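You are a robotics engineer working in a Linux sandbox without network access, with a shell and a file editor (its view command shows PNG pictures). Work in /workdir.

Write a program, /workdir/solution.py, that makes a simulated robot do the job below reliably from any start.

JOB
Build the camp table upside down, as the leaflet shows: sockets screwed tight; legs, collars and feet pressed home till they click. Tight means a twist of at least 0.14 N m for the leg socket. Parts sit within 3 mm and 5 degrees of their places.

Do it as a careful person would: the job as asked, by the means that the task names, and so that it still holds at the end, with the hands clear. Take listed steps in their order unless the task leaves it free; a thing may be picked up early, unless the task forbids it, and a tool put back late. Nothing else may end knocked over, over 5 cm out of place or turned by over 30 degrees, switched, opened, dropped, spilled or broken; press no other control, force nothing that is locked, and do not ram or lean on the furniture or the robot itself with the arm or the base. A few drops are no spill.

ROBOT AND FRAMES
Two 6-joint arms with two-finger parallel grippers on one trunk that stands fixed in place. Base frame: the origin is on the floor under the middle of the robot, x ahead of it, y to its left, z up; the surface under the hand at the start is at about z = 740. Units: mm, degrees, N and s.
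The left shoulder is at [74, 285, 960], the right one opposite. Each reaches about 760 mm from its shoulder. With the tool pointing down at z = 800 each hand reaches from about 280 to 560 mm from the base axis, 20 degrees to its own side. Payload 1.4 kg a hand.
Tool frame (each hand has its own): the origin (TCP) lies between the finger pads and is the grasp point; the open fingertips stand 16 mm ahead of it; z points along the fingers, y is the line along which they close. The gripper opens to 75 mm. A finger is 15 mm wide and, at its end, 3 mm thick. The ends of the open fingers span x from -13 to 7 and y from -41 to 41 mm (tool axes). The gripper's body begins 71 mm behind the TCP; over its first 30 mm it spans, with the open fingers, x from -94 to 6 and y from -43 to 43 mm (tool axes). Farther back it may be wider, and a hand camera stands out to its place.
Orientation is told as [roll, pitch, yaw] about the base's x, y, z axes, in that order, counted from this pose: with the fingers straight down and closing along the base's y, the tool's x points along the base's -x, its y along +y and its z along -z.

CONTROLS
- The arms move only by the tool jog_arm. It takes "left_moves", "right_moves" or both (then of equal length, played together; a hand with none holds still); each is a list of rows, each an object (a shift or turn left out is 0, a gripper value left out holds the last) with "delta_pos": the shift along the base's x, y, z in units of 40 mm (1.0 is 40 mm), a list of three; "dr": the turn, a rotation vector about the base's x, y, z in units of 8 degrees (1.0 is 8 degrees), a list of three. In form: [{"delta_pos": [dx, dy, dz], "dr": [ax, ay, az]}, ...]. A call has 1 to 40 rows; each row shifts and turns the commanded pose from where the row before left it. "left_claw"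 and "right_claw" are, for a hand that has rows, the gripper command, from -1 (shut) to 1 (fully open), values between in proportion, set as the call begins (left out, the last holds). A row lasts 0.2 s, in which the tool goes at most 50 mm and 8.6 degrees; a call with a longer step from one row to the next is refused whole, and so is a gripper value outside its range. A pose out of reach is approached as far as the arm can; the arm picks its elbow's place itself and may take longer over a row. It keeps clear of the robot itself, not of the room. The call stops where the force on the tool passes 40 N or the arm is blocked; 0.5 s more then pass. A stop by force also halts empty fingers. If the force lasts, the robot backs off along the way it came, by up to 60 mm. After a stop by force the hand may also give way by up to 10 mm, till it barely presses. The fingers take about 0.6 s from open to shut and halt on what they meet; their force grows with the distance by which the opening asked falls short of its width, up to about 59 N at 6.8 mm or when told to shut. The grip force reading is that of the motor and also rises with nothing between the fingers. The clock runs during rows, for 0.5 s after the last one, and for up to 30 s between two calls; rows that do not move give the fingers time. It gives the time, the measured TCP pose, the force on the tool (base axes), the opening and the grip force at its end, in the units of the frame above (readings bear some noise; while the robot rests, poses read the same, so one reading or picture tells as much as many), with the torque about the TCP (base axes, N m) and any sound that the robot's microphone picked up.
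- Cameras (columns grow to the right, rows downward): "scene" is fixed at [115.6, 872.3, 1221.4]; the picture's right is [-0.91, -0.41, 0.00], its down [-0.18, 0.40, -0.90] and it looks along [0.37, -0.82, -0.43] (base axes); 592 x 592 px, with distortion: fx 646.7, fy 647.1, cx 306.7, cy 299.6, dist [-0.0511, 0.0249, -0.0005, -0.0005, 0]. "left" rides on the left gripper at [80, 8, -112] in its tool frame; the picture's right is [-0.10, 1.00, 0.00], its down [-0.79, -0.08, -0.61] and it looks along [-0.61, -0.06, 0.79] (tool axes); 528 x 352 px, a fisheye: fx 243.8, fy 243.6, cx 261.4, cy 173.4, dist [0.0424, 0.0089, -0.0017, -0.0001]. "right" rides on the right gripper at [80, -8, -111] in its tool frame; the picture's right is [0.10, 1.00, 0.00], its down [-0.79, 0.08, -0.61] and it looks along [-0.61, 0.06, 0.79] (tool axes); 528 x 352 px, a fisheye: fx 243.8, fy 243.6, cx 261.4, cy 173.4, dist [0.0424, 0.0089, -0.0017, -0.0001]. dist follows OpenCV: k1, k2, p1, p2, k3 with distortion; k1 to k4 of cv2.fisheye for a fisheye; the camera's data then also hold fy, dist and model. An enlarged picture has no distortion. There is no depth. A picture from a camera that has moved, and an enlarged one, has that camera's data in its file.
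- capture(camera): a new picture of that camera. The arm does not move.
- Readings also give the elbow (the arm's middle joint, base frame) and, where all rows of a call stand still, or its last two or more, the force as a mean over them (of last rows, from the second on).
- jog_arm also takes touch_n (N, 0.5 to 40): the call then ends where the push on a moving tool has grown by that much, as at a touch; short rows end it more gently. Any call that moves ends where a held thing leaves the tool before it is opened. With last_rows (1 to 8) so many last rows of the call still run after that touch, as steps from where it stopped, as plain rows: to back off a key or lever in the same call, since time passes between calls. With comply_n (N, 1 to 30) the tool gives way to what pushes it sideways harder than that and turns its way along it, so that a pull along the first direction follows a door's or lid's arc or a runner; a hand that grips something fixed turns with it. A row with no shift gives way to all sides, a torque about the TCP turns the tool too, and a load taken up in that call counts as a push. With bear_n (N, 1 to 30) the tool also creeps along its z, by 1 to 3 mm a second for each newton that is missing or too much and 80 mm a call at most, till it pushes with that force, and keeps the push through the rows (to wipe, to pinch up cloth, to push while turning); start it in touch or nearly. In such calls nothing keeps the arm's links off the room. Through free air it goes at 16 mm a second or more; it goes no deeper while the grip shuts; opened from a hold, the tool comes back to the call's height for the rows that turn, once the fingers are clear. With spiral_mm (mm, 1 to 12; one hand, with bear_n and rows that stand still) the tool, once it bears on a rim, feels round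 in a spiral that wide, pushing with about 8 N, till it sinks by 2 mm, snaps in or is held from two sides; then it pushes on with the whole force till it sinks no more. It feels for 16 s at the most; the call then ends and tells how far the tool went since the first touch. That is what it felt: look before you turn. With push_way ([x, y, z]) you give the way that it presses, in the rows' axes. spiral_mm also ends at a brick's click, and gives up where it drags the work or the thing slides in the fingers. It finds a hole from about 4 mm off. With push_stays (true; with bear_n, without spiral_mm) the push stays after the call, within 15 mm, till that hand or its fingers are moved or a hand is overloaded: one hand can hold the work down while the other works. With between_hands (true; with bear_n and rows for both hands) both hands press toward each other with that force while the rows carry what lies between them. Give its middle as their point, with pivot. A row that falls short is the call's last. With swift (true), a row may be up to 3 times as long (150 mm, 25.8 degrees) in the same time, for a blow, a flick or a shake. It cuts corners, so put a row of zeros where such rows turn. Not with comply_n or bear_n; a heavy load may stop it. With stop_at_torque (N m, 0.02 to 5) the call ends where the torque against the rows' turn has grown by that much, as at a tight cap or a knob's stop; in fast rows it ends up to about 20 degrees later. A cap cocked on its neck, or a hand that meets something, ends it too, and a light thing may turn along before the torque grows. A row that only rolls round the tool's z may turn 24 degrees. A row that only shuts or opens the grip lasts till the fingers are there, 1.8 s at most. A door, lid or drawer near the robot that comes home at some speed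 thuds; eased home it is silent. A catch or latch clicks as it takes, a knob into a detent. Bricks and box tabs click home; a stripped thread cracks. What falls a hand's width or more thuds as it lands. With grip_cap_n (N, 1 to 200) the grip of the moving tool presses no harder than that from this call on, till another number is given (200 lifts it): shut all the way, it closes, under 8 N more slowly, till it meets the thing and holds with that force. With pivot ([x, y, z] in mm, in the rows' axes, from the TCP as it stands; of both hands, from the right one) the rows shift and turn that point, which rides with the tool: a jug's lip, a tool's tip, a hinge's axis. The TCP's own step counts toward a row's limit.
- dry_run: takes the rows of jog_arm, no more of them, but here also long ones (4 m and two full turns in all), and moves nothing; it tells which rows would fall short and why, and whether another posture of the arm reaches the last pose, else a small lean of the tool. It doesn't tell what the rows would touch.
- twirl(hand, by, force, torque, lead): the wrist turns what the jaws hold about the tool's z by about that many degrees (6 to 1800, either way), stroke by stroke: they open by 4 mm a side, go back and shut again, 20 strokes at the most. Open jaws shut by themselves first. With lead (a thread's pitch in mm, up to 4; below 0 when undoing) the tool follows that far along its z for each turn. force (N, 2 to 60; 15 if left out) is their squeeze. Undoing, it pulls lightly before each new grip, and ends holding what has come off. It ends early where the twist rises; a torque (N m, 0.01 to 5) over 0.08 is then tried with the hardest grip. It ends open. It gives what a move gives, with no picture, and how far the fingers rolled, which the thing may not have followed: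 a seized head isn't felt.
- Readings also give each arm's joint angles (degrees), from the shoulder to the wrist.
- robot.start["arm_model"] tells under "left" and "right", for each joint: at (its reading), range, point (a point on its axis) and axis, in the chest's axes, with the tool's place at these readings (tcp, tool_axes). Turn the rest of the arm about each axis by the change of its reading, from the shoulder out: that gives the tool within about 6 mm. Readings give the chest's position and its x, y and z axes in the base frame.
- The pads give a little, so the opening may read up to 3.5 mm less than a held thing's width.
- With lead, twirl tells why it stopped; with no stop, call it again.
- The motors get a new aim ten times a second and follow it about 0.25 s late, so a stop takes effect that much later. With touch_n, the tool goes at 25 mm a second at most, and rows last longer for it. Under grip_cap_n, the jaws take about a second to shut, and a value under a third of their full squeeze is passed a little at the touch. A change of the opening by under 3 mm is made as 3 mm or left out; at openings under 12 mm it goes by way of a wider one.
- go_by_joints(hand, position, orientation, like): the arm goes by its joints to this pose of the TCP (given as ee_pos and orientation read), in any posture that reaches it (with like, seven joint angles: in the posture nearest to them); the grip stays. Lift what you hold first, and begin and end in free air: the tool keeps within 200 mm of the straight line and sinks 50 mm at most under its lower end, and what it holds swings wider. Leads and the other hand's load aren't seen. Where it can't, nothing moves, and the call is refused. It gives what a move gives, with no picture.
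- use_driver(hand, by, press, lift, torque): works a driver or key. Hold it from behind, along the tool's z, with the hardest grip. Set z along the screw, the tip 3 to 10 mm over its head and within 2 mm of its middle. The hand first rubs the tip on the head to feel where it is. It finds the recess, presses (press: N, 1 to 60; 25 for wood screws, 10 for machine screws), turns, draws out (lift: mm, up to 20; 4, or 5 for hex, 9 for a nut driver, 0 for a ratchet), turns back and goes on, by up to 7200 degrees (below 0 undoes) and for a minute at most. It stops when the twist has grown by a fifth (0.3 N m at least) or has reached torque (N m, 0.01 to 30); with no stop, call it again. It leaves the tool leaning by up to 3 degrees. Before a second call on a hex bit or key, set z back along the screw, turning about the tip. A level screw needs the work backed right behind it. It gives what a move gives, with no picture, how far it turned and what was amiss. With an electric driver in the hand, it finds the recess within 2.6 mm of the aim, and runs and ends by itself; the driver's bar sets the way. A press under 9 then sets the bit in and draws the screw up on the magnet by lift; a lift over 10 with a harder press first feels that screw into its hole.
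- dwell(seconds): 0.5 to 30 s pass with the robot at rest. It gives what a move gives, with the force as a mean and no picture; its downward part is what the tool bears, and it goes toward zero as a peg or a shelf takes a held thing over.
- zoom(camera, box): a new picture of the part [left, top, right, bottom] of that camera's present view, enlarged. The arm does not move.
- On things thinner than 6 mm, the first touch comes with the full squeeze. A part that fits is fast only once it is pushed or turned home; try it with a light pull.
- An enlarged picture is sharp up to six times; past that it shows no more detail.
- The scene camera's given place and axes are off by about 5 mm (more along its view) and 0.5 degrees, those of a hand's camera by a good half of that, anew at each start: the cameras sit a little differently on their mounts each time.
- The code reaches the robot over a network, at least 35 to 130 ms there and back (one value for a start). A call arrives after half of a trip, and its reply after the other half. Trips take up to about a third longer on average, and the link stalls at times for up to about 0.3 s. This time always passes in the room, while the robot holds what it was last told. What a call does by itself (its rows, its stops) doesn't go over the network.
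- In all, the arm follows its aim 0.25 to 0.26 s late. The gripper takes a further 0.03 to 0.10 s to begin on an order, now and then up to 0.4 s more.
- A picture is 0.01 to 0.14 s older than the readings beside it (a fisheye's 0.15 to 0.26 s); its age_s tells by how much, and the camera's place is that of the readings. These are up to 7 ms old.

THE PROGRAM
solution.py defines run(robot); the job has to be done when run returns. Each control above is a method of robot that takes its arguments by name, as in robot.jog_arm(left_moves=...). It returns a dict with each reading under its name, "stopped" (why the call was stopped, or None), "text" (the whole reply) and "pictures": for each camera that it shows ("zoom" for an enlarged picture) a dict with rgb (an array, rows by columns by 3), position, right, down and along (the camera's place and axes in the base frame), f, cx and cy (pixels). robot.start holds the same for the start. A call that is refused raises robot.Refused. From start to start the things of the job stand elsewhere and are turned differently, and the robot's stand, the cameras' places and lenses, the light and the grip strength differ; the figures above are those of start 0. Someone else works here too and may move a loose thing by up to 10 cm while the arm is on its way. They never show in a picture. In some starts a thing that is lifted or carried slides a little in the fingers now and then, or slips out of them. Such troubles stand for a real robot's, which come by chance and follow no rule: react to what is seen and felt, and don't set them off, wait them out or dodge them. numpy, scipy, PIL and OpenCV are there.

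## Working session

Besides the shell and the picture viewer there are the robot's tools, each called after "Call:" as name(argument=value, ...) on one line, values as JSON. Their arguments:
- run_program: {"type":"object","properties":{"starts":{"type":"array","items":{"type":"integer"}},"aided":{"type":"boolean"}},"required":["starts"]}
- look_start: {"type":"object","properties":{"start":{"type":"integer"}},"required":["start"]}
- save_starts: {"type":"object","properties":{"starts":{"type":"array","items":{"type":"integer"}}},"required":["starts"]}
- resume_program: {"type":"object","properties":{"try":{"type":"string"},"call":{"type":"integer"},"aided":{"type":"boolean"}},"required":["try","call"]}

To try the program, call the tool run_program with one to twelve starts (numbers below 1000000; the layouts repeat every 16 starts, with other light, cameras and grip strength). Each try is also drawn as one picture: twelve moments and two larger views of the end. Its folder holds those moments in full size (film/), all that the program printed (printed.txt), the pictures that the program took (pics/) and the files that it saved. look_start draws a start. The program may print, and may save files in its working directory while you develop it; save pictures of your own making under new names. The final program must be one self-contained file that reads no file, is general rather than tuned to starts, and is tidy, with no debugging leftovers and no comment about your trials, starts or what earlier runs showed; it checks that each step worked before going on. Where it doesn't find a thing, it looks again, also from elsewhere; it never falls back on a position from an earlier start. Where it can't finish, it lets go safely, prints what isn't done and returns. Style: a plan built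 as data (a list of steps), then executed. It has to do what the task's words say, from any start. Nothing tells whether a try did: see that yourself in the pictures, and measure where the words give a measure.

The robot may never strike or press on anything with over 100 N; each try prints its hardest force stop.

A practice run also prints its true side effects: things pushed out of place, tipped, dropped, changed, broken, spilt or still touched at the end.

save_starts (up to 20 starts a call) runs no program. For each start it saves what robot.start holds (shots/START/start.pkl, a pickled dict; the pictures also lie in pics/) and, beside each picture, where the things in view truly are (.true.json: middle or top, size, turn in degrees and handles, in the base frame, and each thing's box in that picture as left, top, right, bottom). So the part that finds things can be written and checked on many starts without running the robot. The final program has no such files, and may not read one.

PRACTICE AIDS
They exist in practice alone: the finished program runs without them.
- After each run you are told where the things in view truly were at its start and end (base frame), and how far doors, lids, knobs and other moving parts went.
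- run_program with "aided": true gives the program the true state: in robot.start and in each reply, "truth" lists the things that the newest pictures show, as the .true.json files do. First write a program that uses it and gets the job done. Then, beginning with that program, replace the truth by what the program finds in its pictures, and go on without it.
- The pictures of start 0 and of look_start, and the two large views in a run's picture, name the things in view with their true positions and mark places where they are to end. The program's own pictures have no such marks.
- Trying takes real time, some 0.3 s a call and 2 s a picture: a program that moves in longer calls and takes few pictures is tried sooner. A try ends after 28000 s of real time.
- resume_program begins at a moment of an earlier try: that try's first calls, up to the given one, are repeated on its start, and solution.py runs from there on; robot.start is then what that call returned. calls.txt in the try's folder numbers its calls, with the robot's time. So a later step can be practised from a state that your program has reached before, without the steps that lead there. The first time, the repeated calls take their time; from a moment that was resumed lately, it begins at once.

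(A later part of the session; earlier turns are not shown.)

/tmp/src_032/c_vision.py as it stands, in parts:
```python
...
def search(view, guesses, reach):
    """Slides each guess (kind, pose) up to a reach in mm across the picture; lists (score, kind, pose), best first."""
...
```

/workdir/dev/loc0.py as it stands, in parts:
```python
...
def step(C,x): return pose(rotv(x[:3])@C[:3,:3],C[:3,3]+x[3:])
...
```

```bash
cd /workdir; W=200 dev/o 032_start68 195 222 all | tail -32; echo; W=200 dev/o 032_start68 490 506 all | tail -20; echo; W=200 dev/o 032_start69 520 533 all | tail -16
```

```text
[195 338] . screw [596.3 215.6 803.9] lag [ 1.5 0.1 -0.2 -4.2 0.7 -7.3] F [ 3.8 -1.8 0.8] Mz -0.04 w 44.1
[199 344] . grip [591.9 216.1 793.8] lag [ 0.3 -0. 0.1 -0.1 1.1 1.3] F [-0.1 -0.7 0.7] Mz 0.02 w 23.4
[200 349] . twist [583.7 224.4 781.6] lag [-1.5 -3. -0.2 8.2 -0.7 13.1] F [10.8 1.4 -0.1] Mz 0.04 w 23.4
[201 350] . grip [589.2 224.4 787. ] lag [-1.3 -1.6 0. 2.6 -0.6 8.3] F [ 5.3 -1. -0.4] Mz 0.02 w 44.4
[202 350] obs r True tool/top moved [ 0. 0. -0.1 0.3 1.6 0. ] top [ 5.1 519.9 82.3] board [ -2. 553.1 87.6 750.7]
[203 355] . screw [593.5 214.9 800.9] lag [ 1.4 -0.2 -0. -2.9 0.6 -4.9] F [ 4. -2.2 1.1] Mz 0.01 w 44.4
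[205 357] . settle [587.9 215.5 791.1] lag [ 0. -0.2 0.2 2.7 -0.2 4.6] F [-5.9 1.7 -0.2] Mz -0.05 w 44.4
[207 361] . grip [591. 216.5 796.5] lag [-0.2 -0.1 -0.1 -0.4 -1.2 -0.9] F [1.3 0.2 1.4] Mz 0.01 w 22.8
[208 366] . twist [583.5 221.7 782.9] lag [-0.9 -3.1 -0.2 7.7 1.8 11.4] F [ 5.5 -0.3 0.6] Mz 0.11 w 24.1
[209 367] . grip [591.6 221.5 791. ] lag [-0.7 -0.9 0.1 -0.5 2.1 4.2] F [1.7 0.5 0.5] Mz 0.03 w 44.1
[210 367] obs r True tool/top moved [ 0. 0. 0.4 1.4 -5.1 -0. ] top [ 4.8 520.2 85.8] board [ -2. 553.1 87.6 750.7]
[211 372] . screw [595.4 217.3 801.2] lag [ 1.2 -0.3 0.1 -3.7 1.2 -5.6] F [ 3.8 -0.9 0.8] Mz 0.01 w 44.1
[214 377] . grip [592. 218. 794.7] lag [ 0.1 0.5 -0.2 -1.2 0.4 -0.2] F [-0.6 -1.3 0.4] Mz -0.02 w 24.8
[215 383] . twist [608.2 229.9 810. ] lag [0. 0. 0. 0. 0. 0.] F [4.9 1.3 3.2] Mz 0.05 w 0.0 stopped in row 21 (left hand): the held thing left the tool; the commanded pose is now the measured one
[216 384] . grip [601.9 230.4 804.3] lag [-0.1 -1.2 0. 6.6 -0.5 5.2] F [-0.4 0.2 -0.6] Mz 0.0 w 43.8
[217 384] obs r True tool/top moved [-0. 0. 3.3 13.3 -4.5 -0. ] top [ 1.5 526. 76.4] board [ -2. 553.1 87.6 750.7]
[217 384] SETBACK a pose is out of the left arm's reach
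[217 384] FAILED _perform2 socket/1 a pose is out of the left arm's reach
[217 384] recover
[217 384] free_hand left
[218 386] . ease [597.2 230.6 802.2] lag [-0.1 -0.7 0.3 4.8 -0.3 1.8] F [ 0. -0.4 0.4] Mz 0.01 w 43.8
[219 387] . grip [597.1 230.6 802. ] lag [-0.1 -0.7 0.2 4.9 -0.3 2.1] F [-0.6 -0.6 0. ] Mz 0.0 w 43.8

[492 887] obs l True tool/top moved [-0. 0.1 0.3 0.3 0.3 -0.5] top [ -4.4 533.9 77. ] board [ -1.8 551.3 88.1 750.1]
[492 887] CHECKPOINT cp04 pics 137 cpu 118
[492 887] perform socket/1
[492 887] screw socket/1
[492 887] confirm left <socket top 1>
[493 887] obs l True tool/top moved [-0. 0. -0. -0. 0. -0.] top [ -4.4 533.9 77. ] board [ -1.8 551.3 88.1 750.1]
[493 887] remeasure left <socket top 1>
[494 887] refit socket [628.8 200.5 777. ] tilt 0.1 q0.98 v1.0 moved [ 0. -0.1 -0. 0.2 0.4 0.9]
[494 887] = True
[495 890] . grip [502.5 97.3 886.5] lag [ 0. -0.1 0.1 0.1 0. 0.1] F [ 0.8 -0.1 -0.1] Mz 0.01 w 43.8
[498 895] obs l True tool/top moved [ 0.1 0.2 -0. -1.3 -1.2 -1.4] top [ -4.5 534. 77.5] board [ -1.8 551.1 88.3 750.1]
[502 902] . grip [625.2 195.9 791.2] lag [ 0.2 0.1 -0. 1.3 -0.6 1.7] F [-3.8 1.8 0. ] Mz 0.0 w 24.8
[503 906] . twist [617.9 210.1 789.4] lag [0. 0. 0. 0. 0. 0.] F [-5. 0. 0.] Mz 0.04 w 0.0 stopped in row 14 (left hand): the held thing left the tool; the commanded pose is now the measured one
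[504 907] . grip [618.5 210. 790.1] lag [ 0.2 0.1 0.2 -0.7 0.1 -0.7] F [-0.6 0. -0.6] Mz 0.02 w 44.4
[505 907] obs r True tool/top moved [ 0. 0. 2.2 7.3 -7. -0.1] top [ -6.7 540.4 75.8] board [ -1.8 551.1 88.3 750.1]
[505 907] SETBACK a pose is out of the left arm's reach
[505 907] FAILED _perform2 socket/1 a pose is out of the left arm's reach
[505 907] recover
[505 907] free_hand left
[506 908] . ease [619.6 209.4 792.3] lag [ 0.5 0. 0.1 -1.1 0.7 -2.1] F [ 4.5 -0.3 -0.9] Mz -0.03 w 44.4

[526 1009] = <function Builder.hover.<locals>.above at 0x7f6e95164cc0>
[526 1009] gauge right <socket right None> [<stud top 3>]
[529 1013] obs l True tool/top moved [-0.1 0.5 0.2 -2.3 -0.2 -0.1] top [ -7.3 441.8 217.4] board [ 0.4 435.3 205.1 751.4]
[531 1013] fit stud [374.1 359.4 768.7] tilt 0.0 q0.88 n32 moved [-0. 0. -0. 0.2 2.2 0.1]
[531 1013] fit stud [375.6 358.4 769.3] tilt 0.0 q0.77 n30 moved [0. 0. 0. 1.7 1.2 0.7]
[531 1013] fit socket [374.7 356.4 781.6] tilt 0.8 q0.90 n164 moved [ 1.1 -0.5 -0.3 -0.4 1.7 -0.8]
[531 1013] sd [ 3.4 4.5 14.6 2. 2.1 6.4] eyes [-233. 142. 201.] [ -60. -135. 23.]
[531 1013] = [[ 0. -0.]
[531 1013] SETBACK a pose is out of the right arm's reach
[531 1013] FAILED _perform2 socket/3 a pose is out of the right arm's reach
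[531 1013] recover
[531 1013] free_hand right
[532 1015] . ease [370.8 344.8 809.1] lag [ 0.8 -0.1 0.4 0.9 2.9 10. ] F [ 0.9 1.2 -0.4] Mz 0.0 w 24.1
[533 1016] put_away right <socket right None>
[533 1016] place right <socket right None> S[319.8 9.2 751.4]t0
[533 1016] hover right <socket right None> S[319.8 9.2 751.4]t0
```

```bash
cd /workdir; W=170 dev/o 032_start70 1185 1250 all | grep -v -e " obs " -e " = " | cut -c1-150 | tail -75
```

```text
[1186 1968] seek [597.1 150.8 961.1] [[601.9 149.2 935. ]] 6 [[0.1 0. ]
[1187 1969] . seek [597.2 150.5 959.4] lag [ 0.1 0.4 0.3 -0.1 0.3 -1.8] F [ 1.1 -0.2 -0.7] Mz 0.01 w 18.5
[1188 1970] . seek [596.7 150.7 958.4] lag [ 0.2 0.7 0.3 -0.9 0.4 -3.4] F [-0.4 0.5 -0.1] Mz 0.02 w 18.5
[1189 1971] . seek [597.3 151.3 957.8] lag [ 0.4 1.3 0.2 -2.9 0.2 -5.4] F [-2.2 0.7 -0.1] Mz -0.02 w 18.5
[1190 1972] . seek [597. 150.3 958.1] lag [ 0.6 1.9 0.3 -4.1 1.5 -8.3] F [0.7 0.4 3.1] Mz 0.01 w 18.5
[1191 1973] . seek [596.6 149.5 958.1] lag [ 0.7 2.4 0.3 -5.3 2.6 -10.9] F [0.3 1. 2.9] Mz -0.04 w 18.5
[1192 1974] . seek [597. 150.9 957.8] lag [ 0.8 2.8 0.2 -6.3 1.6 -13.2] F [-0.7 0.4 1.6] Mz 0.02 w 18.5
[1193 1975] . seek [597. 151.6 958. ] lag [ 0.9 3.2 0.1 -8.8 1.8 -15.9] F [0.1 0. 2.6] Mz 0.0 w 18.5
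[1194 1976] . seek [596.5 149.9 957.5] lag [ 1. 3.6 0.2 -9. 2.4 -18. ] F [-2. -0.2 1.9] Mz 0.02 w 18.5
[1195 1978] . seek [596.8 151.8 957.5] lag [ 1.2 4.1 0.1 -10.3 2.9 -20.5] F [ 0.1 -0.2 2.5] Mz 0.02 w 18.5
[1196 1978] . seek [596.2 150.1 958.2] lag [ 1.5 4.8 0.2 -12.9 3.2 -23. ] F [ 2.3 -0.2 3.2] Mz -0.04 w 18.5
[1197 1980] . seek [597.1 151.6 957.2] lag [ 1.3 4.3 0. -10.7 1.9 -22.1] F [-1.8 0.3 2.4] Mz -0.05 w 18.5
[1198 1980] . seek [596.7 151.1 958.3] lag [ 1.6 4.8 0.1 -13.2 4.4 -23. ] F [ 5.8 -3.1 5.1] Mz -0.01 w 18.5
[1199 1982] . seek [596.4 149.3 957.6] lag [ 1.3 4.5 0.2 -11.6 2.4 -22.5] F [-0.6 1.7 2.1] Mz -0.03 w 18.5
[1200 1983] . ease [598.1 150.7 959.4] lag [ 0.1 0.5 0.1 -1.8 -1.4 -1.8] F [-0.1 0.6 0.3] Mz 0.02 w 18.5
[1201 1984] gauge left <foot left None> [<leg top 1>]
[1205 1985] fit leg [600.2 149.2 934.1] tilt 0.0 q0.72 n116 moved [-0. -0. 0. -1.8 0. -0.8]
[1205 1985] fit leg [601.6 150.8 935.4] tilt 0.0 q0.52 n132 moved [ 0. -0. 0. -0.4 1.6 0.4]
[1205 1985] fit foot [602.8 148. 949.8] tilt 1.0 q0.51 n87 moved [-0.3 -0.5 0.1 0.4 -2.4 -0.3]
[1205 1985] sd [11.9 9.7 15. 3.1 2.2 7.2] eyes [-150. -273. 117.] [-132. 32. 56.]
[1205 1985] fit foot [602. 150.9 950.7] tilt 1.7 q0.57 n83 moved [ 1.1 1.7 -0.1 -0.4 0.5 0.5]
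[1205 1985] fit foot [603.7 148.7 954.7] tilt 7.7 q0.47 n85 moved [ 1.5 12.6 -0.2 -7.2 -0.3 1.2]
[1205 1985] fit foot [603.1 150.5 947.8] tilt 8.9 q0.33 n88 moved [ -1.3 -10.7 0. 9.8 -1.4 -2.1]
[1207 1989] seek [597. 153.1 961.5] [[601.9 149.2 934.9]] 6 [[0.1 0. ]
[1208 1990] . seek [597.3 150.2 960.1] lag [ 0.3 0.2 0.5 -0.3 2.9 -2. ] F [ 1.6 0. -0.2] Mz -0.01 w 18.5
[1209 1991] . seek [597.3 152.2 958.5] lag [ 0.5 0.8 0.2 -1.9 3. -3. ] F [ 1. -1.1 1.2] Mz 0.0 w 18.5
[1210 1992] . seek [597.4 152.4 958.5] lag [ 0.7 1.2 0. -3.3 3.1 -5.6] F [-0.2 0.3 1.6] Mz -0.03 w 18.5
[1211 1993] . seek [597.3 152.3 958.3] lag [ 1.1 1.8 0.3 -4.6 3.6 -7.9] F [ 1.9 -0.2 1.6] Mz 0.01 w 18.5
[1212 1994] . seek [596.8 151.4 958.4] lag [ 1.2 2.3 0.3 -5.7 4.7 -10.6] F [ 1.6 -1.2 1.8] Mz 0.0 w 18.5
[1213 1995] . seek [596.9 151.9 958.4] lag [ 1.2 2.4 0.2 -6.5 4.6 -13.1] F [-0.9 0.2 1.5] Mz -0.01 w 18.5
[1214 1996] . seek [596.8 152.4 958.3] lag [ 1.5 3.4 0.2 -8.8 5. -15.5] F [ 1.8 -0.6 3.3] Mz -0.03 w 18.5
[1215 1997] . seek [596.6 150.2 958.1] lag [ 1.4 3.4 0.3 -9.3 6. -17.8] F [-0.6 0.8 1.3] Mz 0.0 w 18.5
[1216 1998] . seek [597.1 152.3 957.7] lag [ 1.6 4.1 0.3 -10.8 6.3 -19.9] F [ 1.4 -0.3 3.9] Mz -0.01 w 18.5
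[1217 2000] . seek [596.3 149.6 957.9] lag [ 1.6 4.6 0.4 -13.1 7.7 -21.9] F [0.4 1.1 3. ] Mz -0.09 w 18.5
[1218 2000] . seek [596.9 152.1 957.8] lag [ 1.6 4.5 0.2 -10.6 5.3 -21.9] F [-0.6 0.1 1.8] Mz 0.0 w 18.5
[1219 2002] . seek [596.7 152.2 958. ] lag [ 1.7 5. 0.1 -13.3 7.1 -22. ] F [ 2.8 -1. 3.2] Mz 0.03 w 18.5
[1220 2002] . seek [596.2 149.6 957.4] lag [ 1.6 4.8 0.4 -11.6 6. -21.5] F [-1.2 0.2 1.8] Mz -0.02 w 18.5
[1221 2004] . ease [596.5 148.9 958.6] lag [ 0. 0.5 0. -0.3 0.7 -1.2] F [-1.4 0.1 -0.9] Mz -0.01 w 18.5
[1222 2005] . slide [595.1 151.4 974.6] lag [0. 0.1 0.2 1.9 1.8 1. ] F [-5.1 2. -2.6] Mz 0.02 w 18.5
[1224 2007] gauge left <foot left None> [<leg top 1>]
[1228 2008] fit leg [601.7 149.3 935.6] tilt 0.0 q0.77 n119 moved [-0. -0. 0. -0.3 0.2 0.6]
[1228 2008] fit leg [600.9 149.2 935.2] tilt 0.0 q0.53 n131 moved [ 0. -0. 0. -1.1 -0. 0.2]
[1228 2008] fit foot [600.4 150.3 950.2] tilt 0.6 q0.80 n76 moved [ 0. 0.5 -0. -0.8 1.9 1.7]
[1228 2008] sd [10.9 8.7 15. 2.5 2.3 6.5] eyes [-148. -276. 117.] [-129. 32. 57.]
[1232 2013] seek [597.5 151.2 959.8] [[601.9 149.2 934.9]] 6 [[0.1 0. ]
[1233 2014] . seek [598.3 149.4 959. ] lag [ 0.2 0.5 0.1 -0.8 1.8 -2.7] F [0.2 0.2 2.2] Mz -0.02 w 18.5
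[1234 2015] . seek [597.5 152.1 958. ] lag [ 0.3 0.7 -0. -1.8 0.5 -4.3] F [-3.8 0.5 -1.8] Mz 0.01 w 18.5
[1235 2016] . seek [597.6 152.2 958.5] lag [ 0.5 1.3 0. -3.2 0.7 -7.4] F [ 4.9 -0.7 3.9] Mz 0.07 w 18.5
[1236 2017] . seek [597.1 150.4 958.1] lag [ 0.7 1.8 0.1 -4.1 2.2 -9.6] F [ 0.4 -0.2 2.8] Mz -0.01 w 18.5
[1237 2018] . seek [597.1 149.4 957.8] lag [ 0.7 2.2 0.1 -5.7 3.4 -11.9] F [0.5 0.5 2.6] Mz 0.0 w 18.5
[1238 2020] . seek [597.6 151.1 958. ] lag [ 0.6 2.1 -0. -5.5 1.8 -12.1] F [-2.1 -0.5 1.1] Mz 0.01 w 18.5
[1239 2020] . seek [597.7 151.4 958.1] lag [ 0.7 2.4 -0.1 -6.7 2.1 -12.2] F [ 0. -0.1 2.2] Mz 0.02 w 18.5
[1240 2022] . seek [597.1 149.6 958. ] lag [ 0.7 2.2 0.1 -5.4 2.4 -12.1] F [0.2 0.6 2.5] Mz 0.04 w 18.5
[1241 2023] . seek [597.5 151.5 958. ] lag [ 0.6 2.2 -0.1 -5.3 2.5 -12.1] F [ 0.5 -0.1 1.5] Mz 0.03 w 18.5
[1242 2024] . seek [597.1 149.8 958.5] lag [ 0.7 2.5 -0.1 -6.9 2.6 -12.6] F [ 1.4 -1.1 3.6] Mz 0.01 w 18.5
[1243 2025] . seek [597.7 151.2 958. ] lag [ 0.7 2.1 0.2 -5. 1.8 -12.1] F [-1.5 1.1 0.1] Mz 0.0 w 18.5
[1244 2026] . seek [597.4 151.7 958.3] lag [ 0.9 2.6 0.2 -7.6 3.2 -12.3] F [ 1.3 -0.7 2.4] Mz 0.0 w 18.5
[1245 2027] . seek [596.9 149.5 958. ] lag [ 0.9 2.2 -0. -6.5 2.3 -12. ] F [-1.3 -0.1 1.3] Mz -0.04 w 18.5
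[1246 2028] . ease [597.4 149.2 960.3] lag [ 0.2 0.3 0.1 -0.5 0.3 -2.2] F [-0.4 0.5 0.7] Mz -0.02 w 18.5
[1247 2029] SETBACK the foot didn't go on
[1247 2029] FAILED _perform2 foot/1 the foot didn't go on
[1247 2029] recover
[1247 2029] free_hand left
[1248 2030] . ease [597.9 151.2 974.8] lag [0. 0. 0. 0. 0. 0.] F [-0.3 -0.5 -1. ] Mz 0.01 w 18.5
[1249 2031] put_away left <foot left None>
[1249 2031] place left <foot left None> S[606.3 280.8 750.9]t0
[1249 2031] hover left <foot left None> S[606.3 280.8 750.9]t0
```

```bash
cd /workdir; cat > /tmp/f1.py <<'E'
import re,glob,sys
for f in sorted(glob.glob('runs/03[0-2]_start*/out.txt')):
    L=open(f).read().split('\n');step=None;mv=''
    for i,l in enumerate(L):
        m=re.search(r'perform (\w+/\d)',l)
        if m: step=m.group(1)
        m=re.search(r' grasp <foot .*M\((\w+ ga\d+. w[\d.]+)',l)
        if m: mv=m.group(1)
        m=re.search(r'\] +seek \[ *([\d.-]+) +([\d.-]+) +([\d.-]+) *\]',l)
        if m and step and step.startswith('foot'):
            z0=float(m.group(3));zs=[];j=i+1
            while '. seek' in L[j]:
                mm=re.search(r'seek \[ *([\d.-]+) +([\d.-]+) +([\d.-]+) *\].* w ([\d.]+)',L[j]);zs.append(z0-float(mm.group(3)));w=mm.group(4);j+=1
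            ok='True' in L[j]
            if not ok or len(zs)>6: print(f[5:16],l.split()[0],step,mv,'w',w,ok,' '.join(f'{z:.0f}' for z in zs))
E
python /tmp/f1.py; grep -c "seek \[" runs/032*/out.txt | head -0; grep -h " grasp <foot" runs/03[0-2]_start*/out.txt | grep -v "t85\|S\[[^]]* 7[0-9][0-9]\.[0-9]* *\]" | sed -e 's/.*M(\([a-z]*\) \(ga[0-9]*.\) \(w[0-9.]*\).*/\2 \3/' | sort | uniq -c | sort -rn | head -20
```

```text
     27 ga30+ w23
     25 ga20+ w23
     21 ga50+ w23
     20 ga40+ w23
     11 ga10+ w23
      1 ga90+ w23
      1 ga90+ w20.2
      1 ga80+ w20.2
      1 ga40- w23Traceback (most recent call last):
  File "/tmp/f1.py", line 15, in <module>
    if not ok or len(zs)>6: print(f[5:16],l.split()[0],step,mv,'w',w,ok,' '.join(f'{z:.0f}' for z in zs))
                                                                   ^
NameError: name 'w' is not defined
```

```bash
cd /workdir; sed -i 's/zs=\[\];j=i+1/zs=[];j=i+1;w=0\n            while "seek" not in L[j] and j<i+4: j+=1/' /tmp/f1.py; sed -i "s/ok='True' in L\[j\]/ok=len(zs)<13/" /tmp/f1.py; python /tmp/f1.py; W=170 dev/o 032_start70 1160 1187 all | grep -v " obs " | cut -c1-170
```

```text
030_start47 [1174 foot/0 right ga30+ w23 w 19.4 False -1 -0 0 -0 -0 -0 0 1 2 3 3 3 3
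030_start49 [1200 foot/0 right ga20+ w23 w 18.7 False 2 2 2 2 2 2 3 2 2 3 2 2 2
030_start49 [1221 foot/0 right ga20+ w23 w 18.7 False 0 1 2 2 2 1 2 1 2 2 2 2 2
030_start49 [1243 foot/0 right ga20+ w23 w 18.7 False -1 -1 -1 -1 -0 1 2 2 2 2 2 1 2
030_start55 [1308 foot/0 right ga30+ w23 w 22.1 False 0 0 1 1 1 1 0 1 1 0 1 1 1
030_start55 [1333 foot/0 right ga30+ w23 w 22.1 False -0 0 0 0 1 1 0 0 1 0 1 0 1
030_start55 [1359 foot/0 right ga30+ w23 w 22.1 False 0 0 0 0 1 0 0 0 0 0 0 0 0
031_start56 [1200 foot/2 right ga20+ w23 w 19.4 False 0 1 1 1 2 2 2 2 2 2 2 2 2
031_start56 [1234 foot/2 right ga20+ w23 w 19.4 False 1 1 1 1 1 1 1 1 1 1 1 1 1
031_start56 [1266 foot/2 right ga20+ w23 w 19.4 False 0 0 1 1 0 1 1 1 0 1 0 0 0
031_start56 [1444 foot/2 right ga80+ w20.2 w 20.6 True -0 -0 0 2 2 7 8
031_start57 [1179 foot/1 left ga50+ w23 w 22.2 True 1 1 1 1 1 2 10 10
031_start57 [1238 foot/3 left ga50+ w23 w 22.2 True 2 3 4 4 6 6 6 6
031_start57 [1279 foot/2 right ga10+ w23 w 21.9 True 2 3 3 4 4 4 6 6 6
031_start59 [1259 foot/0 right ga20+ w23 w 19.7 False 2 2 2 2 3 3 3 4 4 5 5 5 5
031_start59 [1295 foot/0 right ga20+ w23 w 19.7 False -0 -0 -0 0 -0 -0 -0 0 0 -0 -0 -0 0
031_start59 [1326 foot/0 right ga20+ w23 w 19.7 False 0 0 0 0 -0 0 0 0 0 0 -0 0 0
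031_start62 [1217 foot/3 right ga40+ w23 w 21.6 True 1 2 2 2 5 6 10 13
031_start66 [1169 foot/0 right ga30+ w23 w 21.8 True 2 2 3 3 6 7 8
032_start70 [1186 foot/1 left ga40+ w23 w 18.5 False 2 3 3 3 3 3 3 4 4 3 4 3 4
032_start70 [1207 foot/1 left ga40+ w23 w 18.5 False 1 3 3 3 3 3 3 3 4 4 4 4 4
032_start70 [1232 foot/1 left ga40+ w23 w 18.5 False 1 2 1 2 2 2 2 2 2 1 2 2 2
032_start71 [1199 foot/1 right ga50+ w23 w 21.4 True -1 -0 0 1 4 11 13
032_start72 [1200 foot/1 left ga50+ w23 w 21.6 False -1 -1 -1 -0 -0 -0 -1 -0 -0 -1 -1 -1 -1
032_start72 [1223 foot/1 left ga50+ w23 w 21.6 False -1 -1 -1 -0 -0 -0 -1 -0 -0 -1 0 -0 -0
032_start72 [1246 foot/1 left ga50+ w23 w 21.6 False -0 -0 0 1 1 0 0 1 1 0 0 0 0
032_start73 [1164 foot/1 left ga20+ w23 w 21.7 True 2 3 4 6 6 7 8
032_start73 [1205 foot/0 right ga30+ w23 w 18.5 False 2 3 3 3 3 3 3 3 3 3 3 3 3
032_start73 [1229 foot/0 right ga30+ w23 w 18.5 False 2 2 2 2 2 2 2 3 2 2 3 2 2
032_start73 [1249 foot/0 right ga30+ w23 w 18.5 False -1 -1 -1 -0 -1 -0 -1 -0 -0 -1 -0 0 1
032_start73 [1305 foot/3 left ga30+ w23 w 22.0 True -1 2 3 5 5 5 5 6 6 5
032_start74 [1169 foot/1 left ga40+ w23 w 22.0 False -1 -1 -1 -1 -0 -1 -1 -1 -0 -1 -1 -1 -0
032_start77 [1381 foot/3 right ga30+ w23 w 21.8 True -0 -0 -0 2 2 6 11 13
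032_start78 [1248 foot/2 right ga10+ w23 w 21.4 True 2 3 3 4 5 6 7
[1160 1930] . press [351.7 -38.6 898.2] lag [ -4.1 4.3 -0.2 -11.1 -12.6 -32.1] F [ 0.8 0.4 14.6] Mz 0.01 w 20.8
[1161 1931] . press [352.1 -39. 897.9] lag [ -4.9 5. -0.2 -14.1 -15. -38.5] F [ 0.2 0.7 17. ] Mz 0.05 w 20.8
[1162 1932] . press [351.4 -38.8 897.6] lag [ -5.8 6. -0.3 -16.3 -18. -44.7] F [-1. 0.5 19.6] Mz -0.02 w 20.8
[1163 1933] . press [351.6 -39.5 896.4] lag [ -6.5 6.7 -0.3 -19.2 -20.2 -49.8] F [-0.3 -0.4 23.6] Mz -0.01 w 20.8 heard: snap
[1163 1933] = True
[1163 1933] release right <collar right 2> [354.6 -38.6 881. ]
[1164 1934] . ease [351.6 -38.1 899.4] lag [-0.5 0.1 -0.3 -0.1 -1.4 -3. ] F [-0.8 -0.6 -0.5] Mz -0.01 w 20.8
[1165 1935] . grip [351.6 -37.9 899.4] lag [-0.5 0.2 -0.3 -0.1 -1.6 -3. ] F [-0.6 -0.6 1. ] Mz 0.01 w 35.8
[1166 1938] CHECKPOINT cp16 pics 272 cpu 255
[1166 1938] perform foot/1
[1166 1938] press foot/1
[1166 1938] deliver foot/1
[1166 1938] route foot [309.6 6.3 751.5] [M(left ga40+ w23 [-6.1 0. 25.6] S[602.1 149.1 921. ]t0)] 1s
[1166 1938] grasp <foot board None> M(left ga40+ w23 [-6.1 0. 25.6] S[602.1 149.1 921. ]t0)
[1167 1940] . grip [ 232.2 84.8 1049.6] lag [ 0.1 -0.1 0.1 0.5 0. 0.5] F [0. 0.1 0.7] Mz 0.01 w 36.1
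[1170 1946] remeasure left <foot board None>
[1171 1946] refit foot [310.3 1.1 751.4] tilt 0.5 q1.00 v1.0 moved [-1.1 -0.7 1. 0.6 -5.2 -0.1]
[1171 1946] = True
[1174 1952] . grip [306.1 3.6 766.4] lag [ 0.1 0.2 0.1 -0.1 2.1 -0.9] F [ 1.8 -0.4 0.5] Mz -0.07 w 18.3
[1175 1954] place left <foot left None> S[602.1 149.1 921. ]t0
[1175 1954] hover left <foot left None> S[602.1 149.1 921. ]t0
[1177 1959] measure_hold left <foot left None>
[1178 1959] fit foot [598. 148.3 975.3] tilt 0.5 q0.59 n39 moved [0.1 0.1 0. 0.6 0.2 0.5]
[1178 1959] = True
[1179 1961] . slide [597.5 151.7 974.1] lag [-0.3 -0.1 -0.2 -0.5 -2. 0.8] F [ 6.7 -1.5 0.4] Mz 0.02 w 18.5
[1179 1961] = <function Builder.hover.<locals>.above at 0x7fdeca0aa0c0>
[1179 1961] gauge left <foot left None> [<leg top 1>]
[1183 1964] fit leg [600.9 151.1 936.6] tilt 0.0 q0.82 n120 moved [-0. -0. 0. -1. 1.9 1.6]
[1183 1964] fit leg [601.6 151.1 935.4] tilt 0.0 q0.54 n134 moved [ 0. -0. -0. -0.3 2. 0.5]
[1183 1964] fit foot [602.2 150.3 947.1] tilt 0.6 q0.78 n81 moved [ 0.3 -0.5 -0.1 0.1 -1. -0.3]
[1183 1964] sd [10.8 7.3 14.9 2.3 2.3 6.4] eyes [-148. -277. 119.] [-132. 29. 56.]
[1183 1964] = [[0.1 0. ]
[1186 1968] seek [597.1 150.8 961.1] [[601.9 149.2 935. ]] 6 [[0.1 0. ]
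[1187 1969] . seek [597.2 150.5 959.4] lag [ 0.1 0.4 0.3 -0.1 0.3 -1.8] F [ 1.1 -0.2 -0.7] Mz 0.01 w 18.5
```

```bash
cd /workdir; cat > /tmp/f2.py <<'E'
import re,glob,sys
rows=[]
for f in sorted(glob.glob('runs/03[0-2]_start*/out.txt')):
    L=open(f).read().split('\n')
    for i,l in enumerate(L):
        m=re.search(r' grasp <foot (\w+) None.*M\((\w+) (ga\d+.) (w[\d.]+) (\[.*?\]) S\[(.*?)\]',l)
        if m and float(m.group(6).split()[-1])>900:
            ws=[];z=None;fit=None;hold=None;seeks=0
            for k in L[i+1:i+200]:
                if 'CHECKPOINT' in k or 'FAILED' in k or ' grasp <' in k: break
                r=re.search(r'refit foot \[(.*?)\] tilt ([\d.]+)',k)
                if r and not ws: fit=[float(x) for x in r.group(1).split()]
                g=re.search(r'\. grip \[(.*?)\].* w ([\d.]+)',k)
                if g and float(g.group(2))<25:
                    ws.append(float(g.group(2)))
                    if z is None: z=[float(x) for x in g.group(1).split()]
                seeks+='. seek' in k
            if ws and fit: rows.append((ws[0],f[5:16],l.split()[0],m.group(2)[0],m.group(3),m.group(4),re.sub(' +',' ',m.group(5)),'dz %.1f'%(z[2]-fit[2]+11.35),ws,'seeks',seeks,'FAIL'*('FAILED' in k)))
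rows.sort()
for r in rows[:22]+rows[22::6]: print(*r)
E
python /tmp/f2.py
```

```text
16.1 031_start56 [1337 r ga90+ w20.2 [-9.5 0. 1.9] dz 18.5 [16.1, 20.4] seeks 4 
17.2 031_start64 [1180 r ga30+ w23 [-4.7 0. 26.5] dz 25.0 [17.2, 19.2, 19.4, 21.2] seeks 5 
17.5 031_start66 [1107 l ga40+ w23 [-6.1 0. 25.6] dz 26.2 [17.5, 19.0, 19.4, 21.4] seeks 4 
17.6 032_start77 [1277 l ga50+ w23 [-7.3 0. 25.3] dz 26.7 [17.6, 21.1] seeks 6 
17.8 032_start73 [1183 r ga30+ w23 [-4.7 0. 26.5] dz 26.4 [17.8] seeks 39 FAIL
18.3 032_start70 [1166 l ga40+ w23 [-6.1 0. 25.6] dz 26.4 [18.3] seeks 39 FAIL
18.4 032_start72 [1172 l ga50+ w23 [-7.3 0. 21.5] dz 18.5 [18.4] seeks 39 FAIL
18.5 030_start49 [1178 r ga20+ w23 [-3.2 0. 27.2] dz 27.0 [18.5] seeks 39 FAIL
18.6 031_start59 [1173 l ga50+ w23 [-7.3 0. 25.3] dz 18.5 [18.6, 19.0, 19.4, 21.1] seeks 2 FAIL
19.1 031_start63 [1299 r ga20+ w23 [-3.2 0. 27.2] dz 29.1 [19.1, 19.1, 19.3, 21.2] seeks 5 
19.2 031_start56 [1103 r ga40+ w23 [-6.1 0. 25.6] dz 26.1 [19.2, 19.2, 19.2, 21.4] seeks 4 
19.2 031_start57 [1155 l ga50+ w23 [-7.3 0. 25.3] dz 23.4 [19.2, 19.5, 19.8, 21.6] seeks 8 
19.2 031_start66 [1208 r ga10+ w23 [-1.6 0. 27.6] dz 24.5 [19.2, 19.2, 19.2, 21.1] seeks 4 
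19.2 032_start73 [1144 l ga20+ w23 [-3.2 0. 27.2] dz 26.9 [19.2, 21.3] seeks 7 
19.2 032_start75 [1293 r ga30+ w23 [-4.7 0. 26.5] dz 24.4 [19.2, 21.2] seeks 5 
19.3 030_start49 [1137 l ga40- w23 [ 6.1 0. 25.6] dz 24.2 [19.3, 21.1] seeks 5 
19.3 030_start49 [1348 r ga30+ w23 [-3. 0. 29.2] dz 27.7 [19.3, 21.4] seeks 5 
19.3 032_start78 [1154 r ga20+ w23 [-3.2 0. 27.2] dz 28.4 [19.3, 21.2] seeks 4 
19.4 030_start47 [1154 r ga30+ w23 [-4.7 0. 26.5] dz 28.5 [19.4, 21.1] seeks 18 
19.4 031_start56 [1181 r ga20+ w23 [-3.2 0. 27.2] dz 27.2 [19.4, 19.4, 19.4, 19.4, 19.4, 19.4, 19.4] seeks 39 FAIL
19.4 031_start59 [1443 r ga30+ w23 [-3. 0. 29.2] dz 30.1 [19.4, 19.4, 19.4, 21.1] seeks 5 
19.4 031_start62 [1158 r ga20+ w23 [-3.2 0. 27.2] dz 28.1 [19.4, 19.4, 18.9, 21.2] seeks 4 
19.4 031_start66 [1147 r ga30+ w23 [-4.7 0. 26.5] dz 25.0 [19.4, 19.4, 19.4, 21.1] seeks 7 
19.6 031_start63 [1166 l ga40+ w23 [-6.1 0. 25.6] dz 25.4 [19.6, 21.4] seeks 6 
19.6 032_start74 [1150 l ga40+ w23 [-6.1 0. 25.6] dz 25.5 [19.6, 21.4] seeks 18 
19.7 030_start55 [1480 r ga30+ w23 [-3. 0. 29.2] dz 29.2 [19.7, 21.1] seeks 2 
19.8 030_start47 [1254 r ga10+ w23 [-1.6 0. 27.6] dz 27.4 [19.8, 21.3] seeks 5 
19.8 032_start77 [1357 r ga30+ w23 [-4.7 0. 26.5] dz 25.7 [19.8, 21.1] seeks 8 
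19.9 032_start70 [1298 l ga30+ w23 [-4.7 0. 26.5] dz 26.2 [19.9, 21.3] seeks 4 
20.0 030_start54 [1293 l ga50+ w23 [-7.3 0. 25.3] dz 26.6 [20.0, 21.4] seeks 6 
20.1 032_start79 [1122 r ga50+ w23 [-7.3 0. 25.3] dz 25.0 [20.1, 21.4] seeks 5 
20.2 031_start63 [1217 l ga50+ w23 [-7.3 0. 25.3] dz 29.0 [20.2, 20.2, 20.2, 21.4] seeks 6 
20.3 032_start73 [1367 r ga30+ w23 [-3. 0. 29.2] dz 28.6 [20.3, 21.7] seeks 4 
20.4 031_start57 [1217 l ga50+ w23 [-7.3 0. 25.3] dz 25.1 [20.4, 20.4, 20.4, 21.6] seeks 8 
20.4 032_start70 [1331 r ga20+ w23 [-3.2 0. 27.2] dz 29.6 [20.4, 21.4] seeks 6 
20.6 030_start55 [1235 r ga50+ w23 [-7.3 0. 25.3] dz 25.2 [20.6, 21.1] seeks 5 FAIL
```

```bash
cd /workdir; W=170 dev/o 032_start72 1166 1228 all | grep -v -e " obs " -e " = " | cut -c1-150 | head -60; W=170 dev/o 032_start74 1150 1200 all | grep -v -e " obs " -e " = " | cut -c1-150 | head -50
```

```text
[1166 1988] . press [328.1 -29.3 899. ] lag [ -3.9 4.1 -0.1 -14.6 -13.5 -24.6] F [-0.8 -1.2 10.7] Mz -0.01 w 20.0
[1167 1989] . press [327.5 -29.2 898.6] lag [ -5.1 5.3 -0.1 -18. -17.4 -30.2] F [ 0.1 0.9 13.9] Mz 0.0 w 20.0
[1168 1990] . press [327.2 -29.3 898.4] lag [ -6. 6.4 -0.1 -21.7 -21.2 -35.9] F [-0.4 -1.4 17. ] Mz 0.0 w 20.0
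[1169 1992] . press [327.3 -29.5 897.4] lag [ -6.9 7.4 -0.1 -25.8 -24.9 -40.6] F [ 1.5 -1. 20. ] Mz -0.03 w 20.0 heard: snap
[1169 1992] release right <collar right 2> [331.4 -23.4 880.6]
[1170 1993] . ease [328.7 -28.4 898.9] lag [-0.4 0.3 0.1 -1.4 -1.1 -1.3] F [-1.7 -1.1 -0.3] Mz -0.03 w 20.0
[1171 1994] . grip [328.7 -28.3 899. ] lag [-0.4 0.3 0.1 -1.4 -1.2 -1.4] F [-0.5 -0.4 -0.2] Mz 0.04 w 36.1
[1172 1996] CHECKPOINT cp18 pics 289 cpu 257
[1172 1996] perform foot/1
[1172 1996] press foot/1
[1172 1996] deliver foot/1
[1172 1996] route foot [ 530.6 -159.3 762. ] [M(left ga50+ w23 [-7.3 0. 21.5] S[574.5 170.1 920.6]t0)] 1s
[1172 1996] grasp <foot board None> M(left ga50+ w23 [-7.3 0. 21.5] S[574.5 170.1 920.6]t0)
[1173 1998] . grip [ 208.6 100.2 1051.3] lag [0. 0. 0. 0.3 0. 0.5] F [0.5 0.6 0.2] Mz -0.04 w 36.1
[1176 2006] remeasure left <foot board None>
[1177 2006] refit foot [ 531.2 -158.5 762.1] tilt 0.7 q0.98 v1.0 moved [-0.3 -0.2 0.1 0.6 0.9 0. ]
[1180 2012] . grip [ 523.7 -154.5 769.3] lag [-0.3 -0.3 -0. 0.6 -1.1 2.6] F [-1.3 1.4 0.2] Mz 0.02 w 18.4
[1181 2014] place left <foot left None> S[574.5 170.1 920.6]t0
[1181 2014] hover left <foot left None> S[574.5 170.1 920.6]t0
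[1183 2022] measure_hold left <foot left None>
[1184 2022] fit foot [565.8 166.2 972.8] tilt 0.5 q0.96 n27 moved [-0.1 0.6 0. 0.1 0. 2.5]
[1185 2023] gauge left <foot left None> [<leg top 1>]
[1189 2027] fit leg [578.5 169.6 935.5] tilt 0.0 q0.43 n109 moved [-0. -0. 0. 4. -0.4 0.9]
[1189 2027] fit leg [568.7 172.5 935.7] tilt 0.0 q0.66 n110 moved [-0. 0. -0. -5.8 2.4 1.1]
[1189 2027] fit foot [576.4 173. 945.5] tilt 0.6 q0.44 n91 moved [-0.7 0. -0. 1.1 1.5 -2.6]
[1189 2027] sd [10.4 6.5 15. 3.1 4.1 6.8] eyes [ -83. -333. 64.] [-143. -31. 24.]
[1189 2027] fit foot [579.1 172.8 947.3] tilt 1.1 q0.53 n78 moved [-0.7 1. -0. 3.9 1.3 -0.9]
[1189 2027] fit foot [579.8 172.8 952.3] tilt 14.7 q0.48 n69 moved [-1. 5.3 0. -0.4 0.3 0.3]
[1189 2027] fit foot [570.8 172.1 944.9] tilt 17.0 q0.43 n92 moved [ 0.5 -2.8 0.1 1.5 1.8 -1.4]
[1192 2031] fit leg [578.3 169.1 934.8] tilt 0.0 q0.43 n109 moved [-0. -0. 0. 3.9 -1. 0.3]
[1192 2031] fit leg [568.7 172.5 935.7] tilt 0.0 q0.66 n110 moved [-0. 0. -0. -5.8 2.4 1.1]
[1192 2031] fit leg [568.1 172.5 933.5] tilt 0.0 q0.54 n123 moved [-0. -0. -0. -6.4 2.5 -1.1]
[1192 2031] fit foot [576.1 172.4 946.9] tilt 1.0 q0.40 n110 moved [-0.9 0.5 -0. 0.9 0.8 -1.4]
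[1192 2031] sd [10. 7.1 15. 3. 3.6 5.7] eyes [ -82. -332. 64.] [-143. -30. 23.] [-259. -282. 154.]
[1192 2031] fit foot [579.2 172.9 947.1] tilt 0.6 q0.48 n100 moved [-0.5 0.4 -0. 4. 1.4 -1.2]
[1192 2031] fit foot [580.3 172.9 951.7] tilt 15.5 q0.46 n86 moved [-0.8 4.5 0. 0.2 0.3 -0.4]
[1192 2031] fit foot [570.8 171.8 945.4] tilt 17.4 q0.34 n118 moved [-0.4 -2.6 0.3 1.5 1.5 -0.9]
[1195 2035] fit leg [578.2 168.7 934.3] tilt 0.0 q0.42 n109 moved [-0. -0. 0. 3.8 -1.3 -0.2]
[1195 2035] fit leg [568.7 172.5 935.7] tilt 0.0 q0.66 n110 moved [-0. 0. -0. -5.7 2.5 1.2]
[1195 2035] fit leg [568. 172.5 933.5] tilt 0.0 q0.54 n123 moved [-0. -0. -0. -6.4 2.6 -1. ]
[1195 2035] fit leg [570.9 172.6 936.2] tilt 0.0 q0.35 n98 moved [-0. -0. -0. -3.5 2.7 1.7]
[1195 2035] fit foot [576.2 172.5 947. ] tilt 1.0 q0.40 n109 moved [-0.5 1. -0. 0.9 0.9 -1.2]
[1195 2035] sd [10.1 6.8 15. 3. 3.6 5.6] eyes [ -82. -332. 64.] [-143. -30. 23.] [-259. -282. 154.]
[1195 2035] fit foot [579.3 172.9 947.1] tilt 0.9 q0.49 n101 moved [-0.7 0.7 0. 4.1 1.3 -1.1]
[1195 2035] fit foot [580.4 173. 951.4] tilt 16.1 q0.44 n89 moved [-0.9 3.9 0. 0.2 0.3 -0.7]
[1195 2035] fit foot [571.2 171.8 945.6] tilt 17.0 q0.33 n120 moved [-0.2 -3. 0.2 1.9 1.5 -0.7]
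[1198 2041] fit leg [578.3 168.9 934.8] tilt 0.0 q0.41 n110 moved [-0. -0. -0. 3.9 -1. 0.2]
[1198 2041] fit leg [568.7 172.4 935.7] tilt 0.0 q0.66 n110 moved [-0. 0. -0. -5.7 2.5 1.2]
[1198 2041] fit leg [568.1 172.6 933.5] tilt 0.0 q0.53 n123 moved [-0. -0. -0. -6.3 2.6 -1. ]
[1198 2041] fit leg [570.9 172.7 936.2] tilt 0.0 q0.37 n97 moved [-0. -0. -0. -3.5 2.7 1.7]
[1198 2041] fit leg [572.1 171. 934.7] tilt 0.0 q0.49 n100 moved [ 0. 0. -0. -2.3 1. 0.2]
[1198 2041] fit foot [576.4 172.5 947.5] tilt 1.2 q0.45 n127 moved [-0.3 1.2 -0. 1.1 0.9 -0.7]
[1198 2041] sd [10.1 6.1 15. 2.9 3.6 4.8] eyes [ -83. -332. 63.] [-143. -30. 22.] [-259. -282. 153.] [-325. -101. -84.]
[1198 2041] fit foot [579.3 172.4 947.2] tilt 0.8 q0.48 n126 moved [-0.6 0.6 0. 4. 0.8 -1.1]
[1198 2041] fit foot [580.8 173. 950.7] tilt 17.4 q0.53 n125 moved [-0.8 2.6 -0.1 0.6 0.4 -1.4]
[1198 2041] fit foot [571.3 171.8 945.6] tilt 17.1 q0.28 n150 moved [-0.2 -2.9 0.2 1.9 1.5 -0.7]
[1200 2045] seek [564.7 167.3 951.2] [[574.4 170. 934.5]] 6 [[0.1 0. ]
[1201 2046] . seek [566.4 166.8 952.2] lag [ 0.2 0.5 -0. -1.8 0.5 -4.4] F [ 0.3 -0.3 2.5] Mz 0.01 w 21.6
[1202 2048] . seek [566.2 166.5 951.9] lag [ 0.4 1.2 -0.1 -4.2 1.4 -6.7] F [-1.6 0.7 1.5] Mz 0.0 w 21.6
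[1203 2049] . seek [566.2 166.5 951.9] lag [ 0.5 2.1 -0.1 -6.7 2.3 -9.1] F [ 0.6 -0.2 2.2] Mz -0.01 w 21.6
[1150 1841] CHECKPOINT cp16 pics 280 cpu 244
[1150 1841] perform foot/1
[1150 1841] press foot/1
[1150 1841] deliver foot/1
[1150 1841] route foot [370.2 284.9 762.2] [M(left ga40+ w23 [-6.1 0. 25.6] S[596.5 162.9 920.9]t0)] 1s
[1150 1841] grasp <foot board None> M(left ga40+ w23 [-6.1 0. 25.6] S[596.5 162.9 920.9]t0)
[1151 1843] . grip [ 253.2 68.1 1048.2] lag [-0.1 -0.1 0.1 0.5 0.1 0.3] F [-0.1 -1.1 0.1] Mz 0.01 w 36.1
[1154 1849] remeasure left <foot board None>
[1155 1849] refit foot [374.1 290.7 762.1] tilt 0.7 q0.94 v1.0 moved [ 0.2 -0.7 -0.3 3.8 5.7 0.1]
[1158 1855] . grip [368.7 287.6 776.3] lag [-0.1 -0. 0.4 -1.5 1.5 0.3] F [0.4 0.4 1.5] Mz -0.06 w 19.6
[1159 1856] place left <foot left None> S[596.5 162.9 920.9]t0
[1159 1856] hover left <foot left None> S[596.5 162.9 920.9]t0
[1161 1862] measure_hold left <foot left None>
[1162 1862] fit foot [591.4 164.3 977.1] tilt 1.2 q0.72 n39 moved [ 0. -0.6 0.1 0.8 0.3 1.8]
[1163 1864] gauge left <foot left None> [<leg top 1>]
[1167 1868] fit leg [591.5 164.3 935.2] tilt 0.0 q0.79 n116 moved [-0. -0. -0. -4.3 0.8 0.6]
[1167 1868] fit leg [592. 158.7 934.9] tilt 0.0 q0.55 n130 moved [-0. 0. -0. -3.8 -4.8 0.3]
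[1167 1868] fit foot [597.9 162.4 948.7] tilt 0.6 q0.51 n88 moved [ 0.3 -0.6 -0. 1.9 -0.5 0.5]
[1167 1868] sd [ 9.9 9. 15. 2.5 2.8 6.4] eyes [-151. -282. 115.] [-135. 42. 59.]
[1167 1868] fit foot [599. 164.5 948.4] tilt 0.8 q0.55 n88 moved [ 0.5 -0.7 0. 3. 1.7 0.1]
[1167 1868] fit foot [597.9 162.3 948.9] tilt 0.8 q0.49 n100 moved [ 3.9 18.9 -0.2 -5.6 1. -3.1]
[1167 1868] fit foot [597. 162.1 944.3] tilt 24.7 q0.33 n100 moved [ 1.4 4.5 -0.2 9.4 -2.5 -3.1]
[1169 1871] seek [587.4 165.1 958. ] [[595.8 163.5 934.6]] 6 [[0.1 0. ]
[1170 1872] . seek [589.1 165.1 959.3] lag [ 0.1 0.9 -0.2 -1.7 -0.1 -4.8] F [ 0.2 -0.3 0.9] Mz 0.01 w 22.0
[1171 1873] . seek [588.7 165.3 958.9] lag [ 0.3 1.4 -0.3 -3.7 0. -7.1] F [-0.5 1.1 -0.3] Mz -0.02 w 22.0
[1172 1874] . seek [588.5 164.4 958.9] lag [ 0.5 2. -0.2 -5.6 1.1 -9.6] F [-0.8 -0.1 0.5] Mz 0.03 w 22.0
[1173 1875] . seek [588.2 165. 958.6] lag [ 0.6 2.5 -0.2 -7.4 1.3 -11.7] F [-1.4 0.4 0.9] Mz -0.01 w 22.0
[1174 1876] . seek [587.6 163.4 958.1] lag [ 0.7 3.1 -0. -8.8 3.1 -13.8] F [-0.6 0.2 2.5] Mz 0.02 w 22.0
[1175 1877] . seek [588.1 165.9 958.8] lag [ 0.8 3.1 -0.1 -8.9 1.6 -14.4] F [ 0.6 -0.3 0.7] Mz 0.0 w 22.0
[1176 1878] . seek [587.6 164.1 958.8] lag [ 1. 3.2 0.1 -9.5 3.5 -14.3] F [-0.9 -0.4 2.2] Mz -0.02 w 22.0
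[1177 1879] . seek [587.4 163.8 958.6] lag [ 0.9 3.1 -0.2 -9.1 3.2 -14.2] F [-0.7 0.5 0. ] Mz -0.02 w 22.0
[1178 1880] . seek [588.3 165.6 958.5] lag [ 1. 3.3 0. -9.4 3.6 -14. ] F [ 1.2 -0.2 3.2] Mz 0.02 w 22.0
[1179 1881] . seek [587.4 163.7 958.9] lag [ 1.1 3.3 -0.1 -10.6 4.2 -14.5] F [1.8 0.5 2.6] Mz -0.08 w 22.0
[1180 1882] . seek [587.8 165.9 958.7] lag [ 1.1 3.2 -0.1 -8.8 2.6 -14.2] F [-0.9 -0.4 0.8] Mz 0.0 w 22.0
[1181 1883] . seek [587.6 166.2 959. ] lag [ 1.1 3.2 -0.2 -10.7 3.5 -14.5] F [ 1.8 -1. 2.2] Mz -0.05 w 22.0
[1182 1884] . seek [586.8 163.3 958.5] lag [ 0.8 3.1 -0.2 -9.4 2.9 -14. ] F [-1.2 0.4 0.7] Mz -0.02 w 22.0
[1183 1885] . ease [588. 162.5 959.5] lag [ 0.1 0.5 0.1 -1.3 0.8 -1. ] F [ 0.3 0.6 -0.9] Mz -0.03 w 22.0
[1184 1886] gauge left <foot left None> [<leg top 1>]
[1188 1888] fit leg [591.4 163.8 934.9] tilt 0.0 q0.80 n114 moved [-0. -0. -0. -4.3 0.3 0.3]
[1188 1888] fit leg [592.6 160.8 935.4] tilt 0.0 q0.54 n131 moved [-0. 0. -0. -3.2 -2.7 0.8]
[1188 1888] fit foot [596.3 165. 948. ] tilt 1.4 q0.88 n83 moved [ 0.2 1.4 -0. 1.2 2.3 -1.3]
[1188 1888] sd [ 9. 7.4 14.9 2.2 2. 6.4] eyes [-151. -283. 115.] [-136. 39. 61.]
[1189 1890] seek [585.7 162.9 959.1] [[595.8 163.5 934.6]] 6 [[0. 0.]
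[1190 1891] . seek [586.2 161.7 956.4] lag [ 0. 0.2 -0. -0.5 1.1 -0.9] F [ 0.2 -1. 1. ] Mz 0.01 w 22.0
[1191 1892] . seek [585.2 161.9 954.6] lag [-0. 0.4 0.2 -0.9 1.3 -1.8] F [-0.4 0. 0.5] Mz 0.01 w 22.0
[1192 1893] . seek [584.9 162. 953.9] lag [ 0.2 0.8 0.2 -2.1 1.5 -3.6] F [ 0.7 -0.3 -0.3] Mz -0.01 w 22.0
[1193 1894] . seek [584.9 162. 951.5] lag [ 0.3 1.1 0.1 -3.5 2. -3.8] F [ 0.7 -0.4 0.5] Mz 0.04 w 22.0
[1194 1895] . seek [585.2 161.8 949.2] lag [-0.2 0. 0.2 0.5 1. 1.2] F [ 1.9 -0.4 0.1] Mz 0.01 w 22.0
[1194 1895] lower [585.7 162.9 945.1] -1
[1196 1897] . grip [585.5 162.3 944.8] lag [-0.1 0.1 0.1 0.2 0.5 -1.8] F [-0.8 0.3 0.7] Mz 0.03 w 21.4
```

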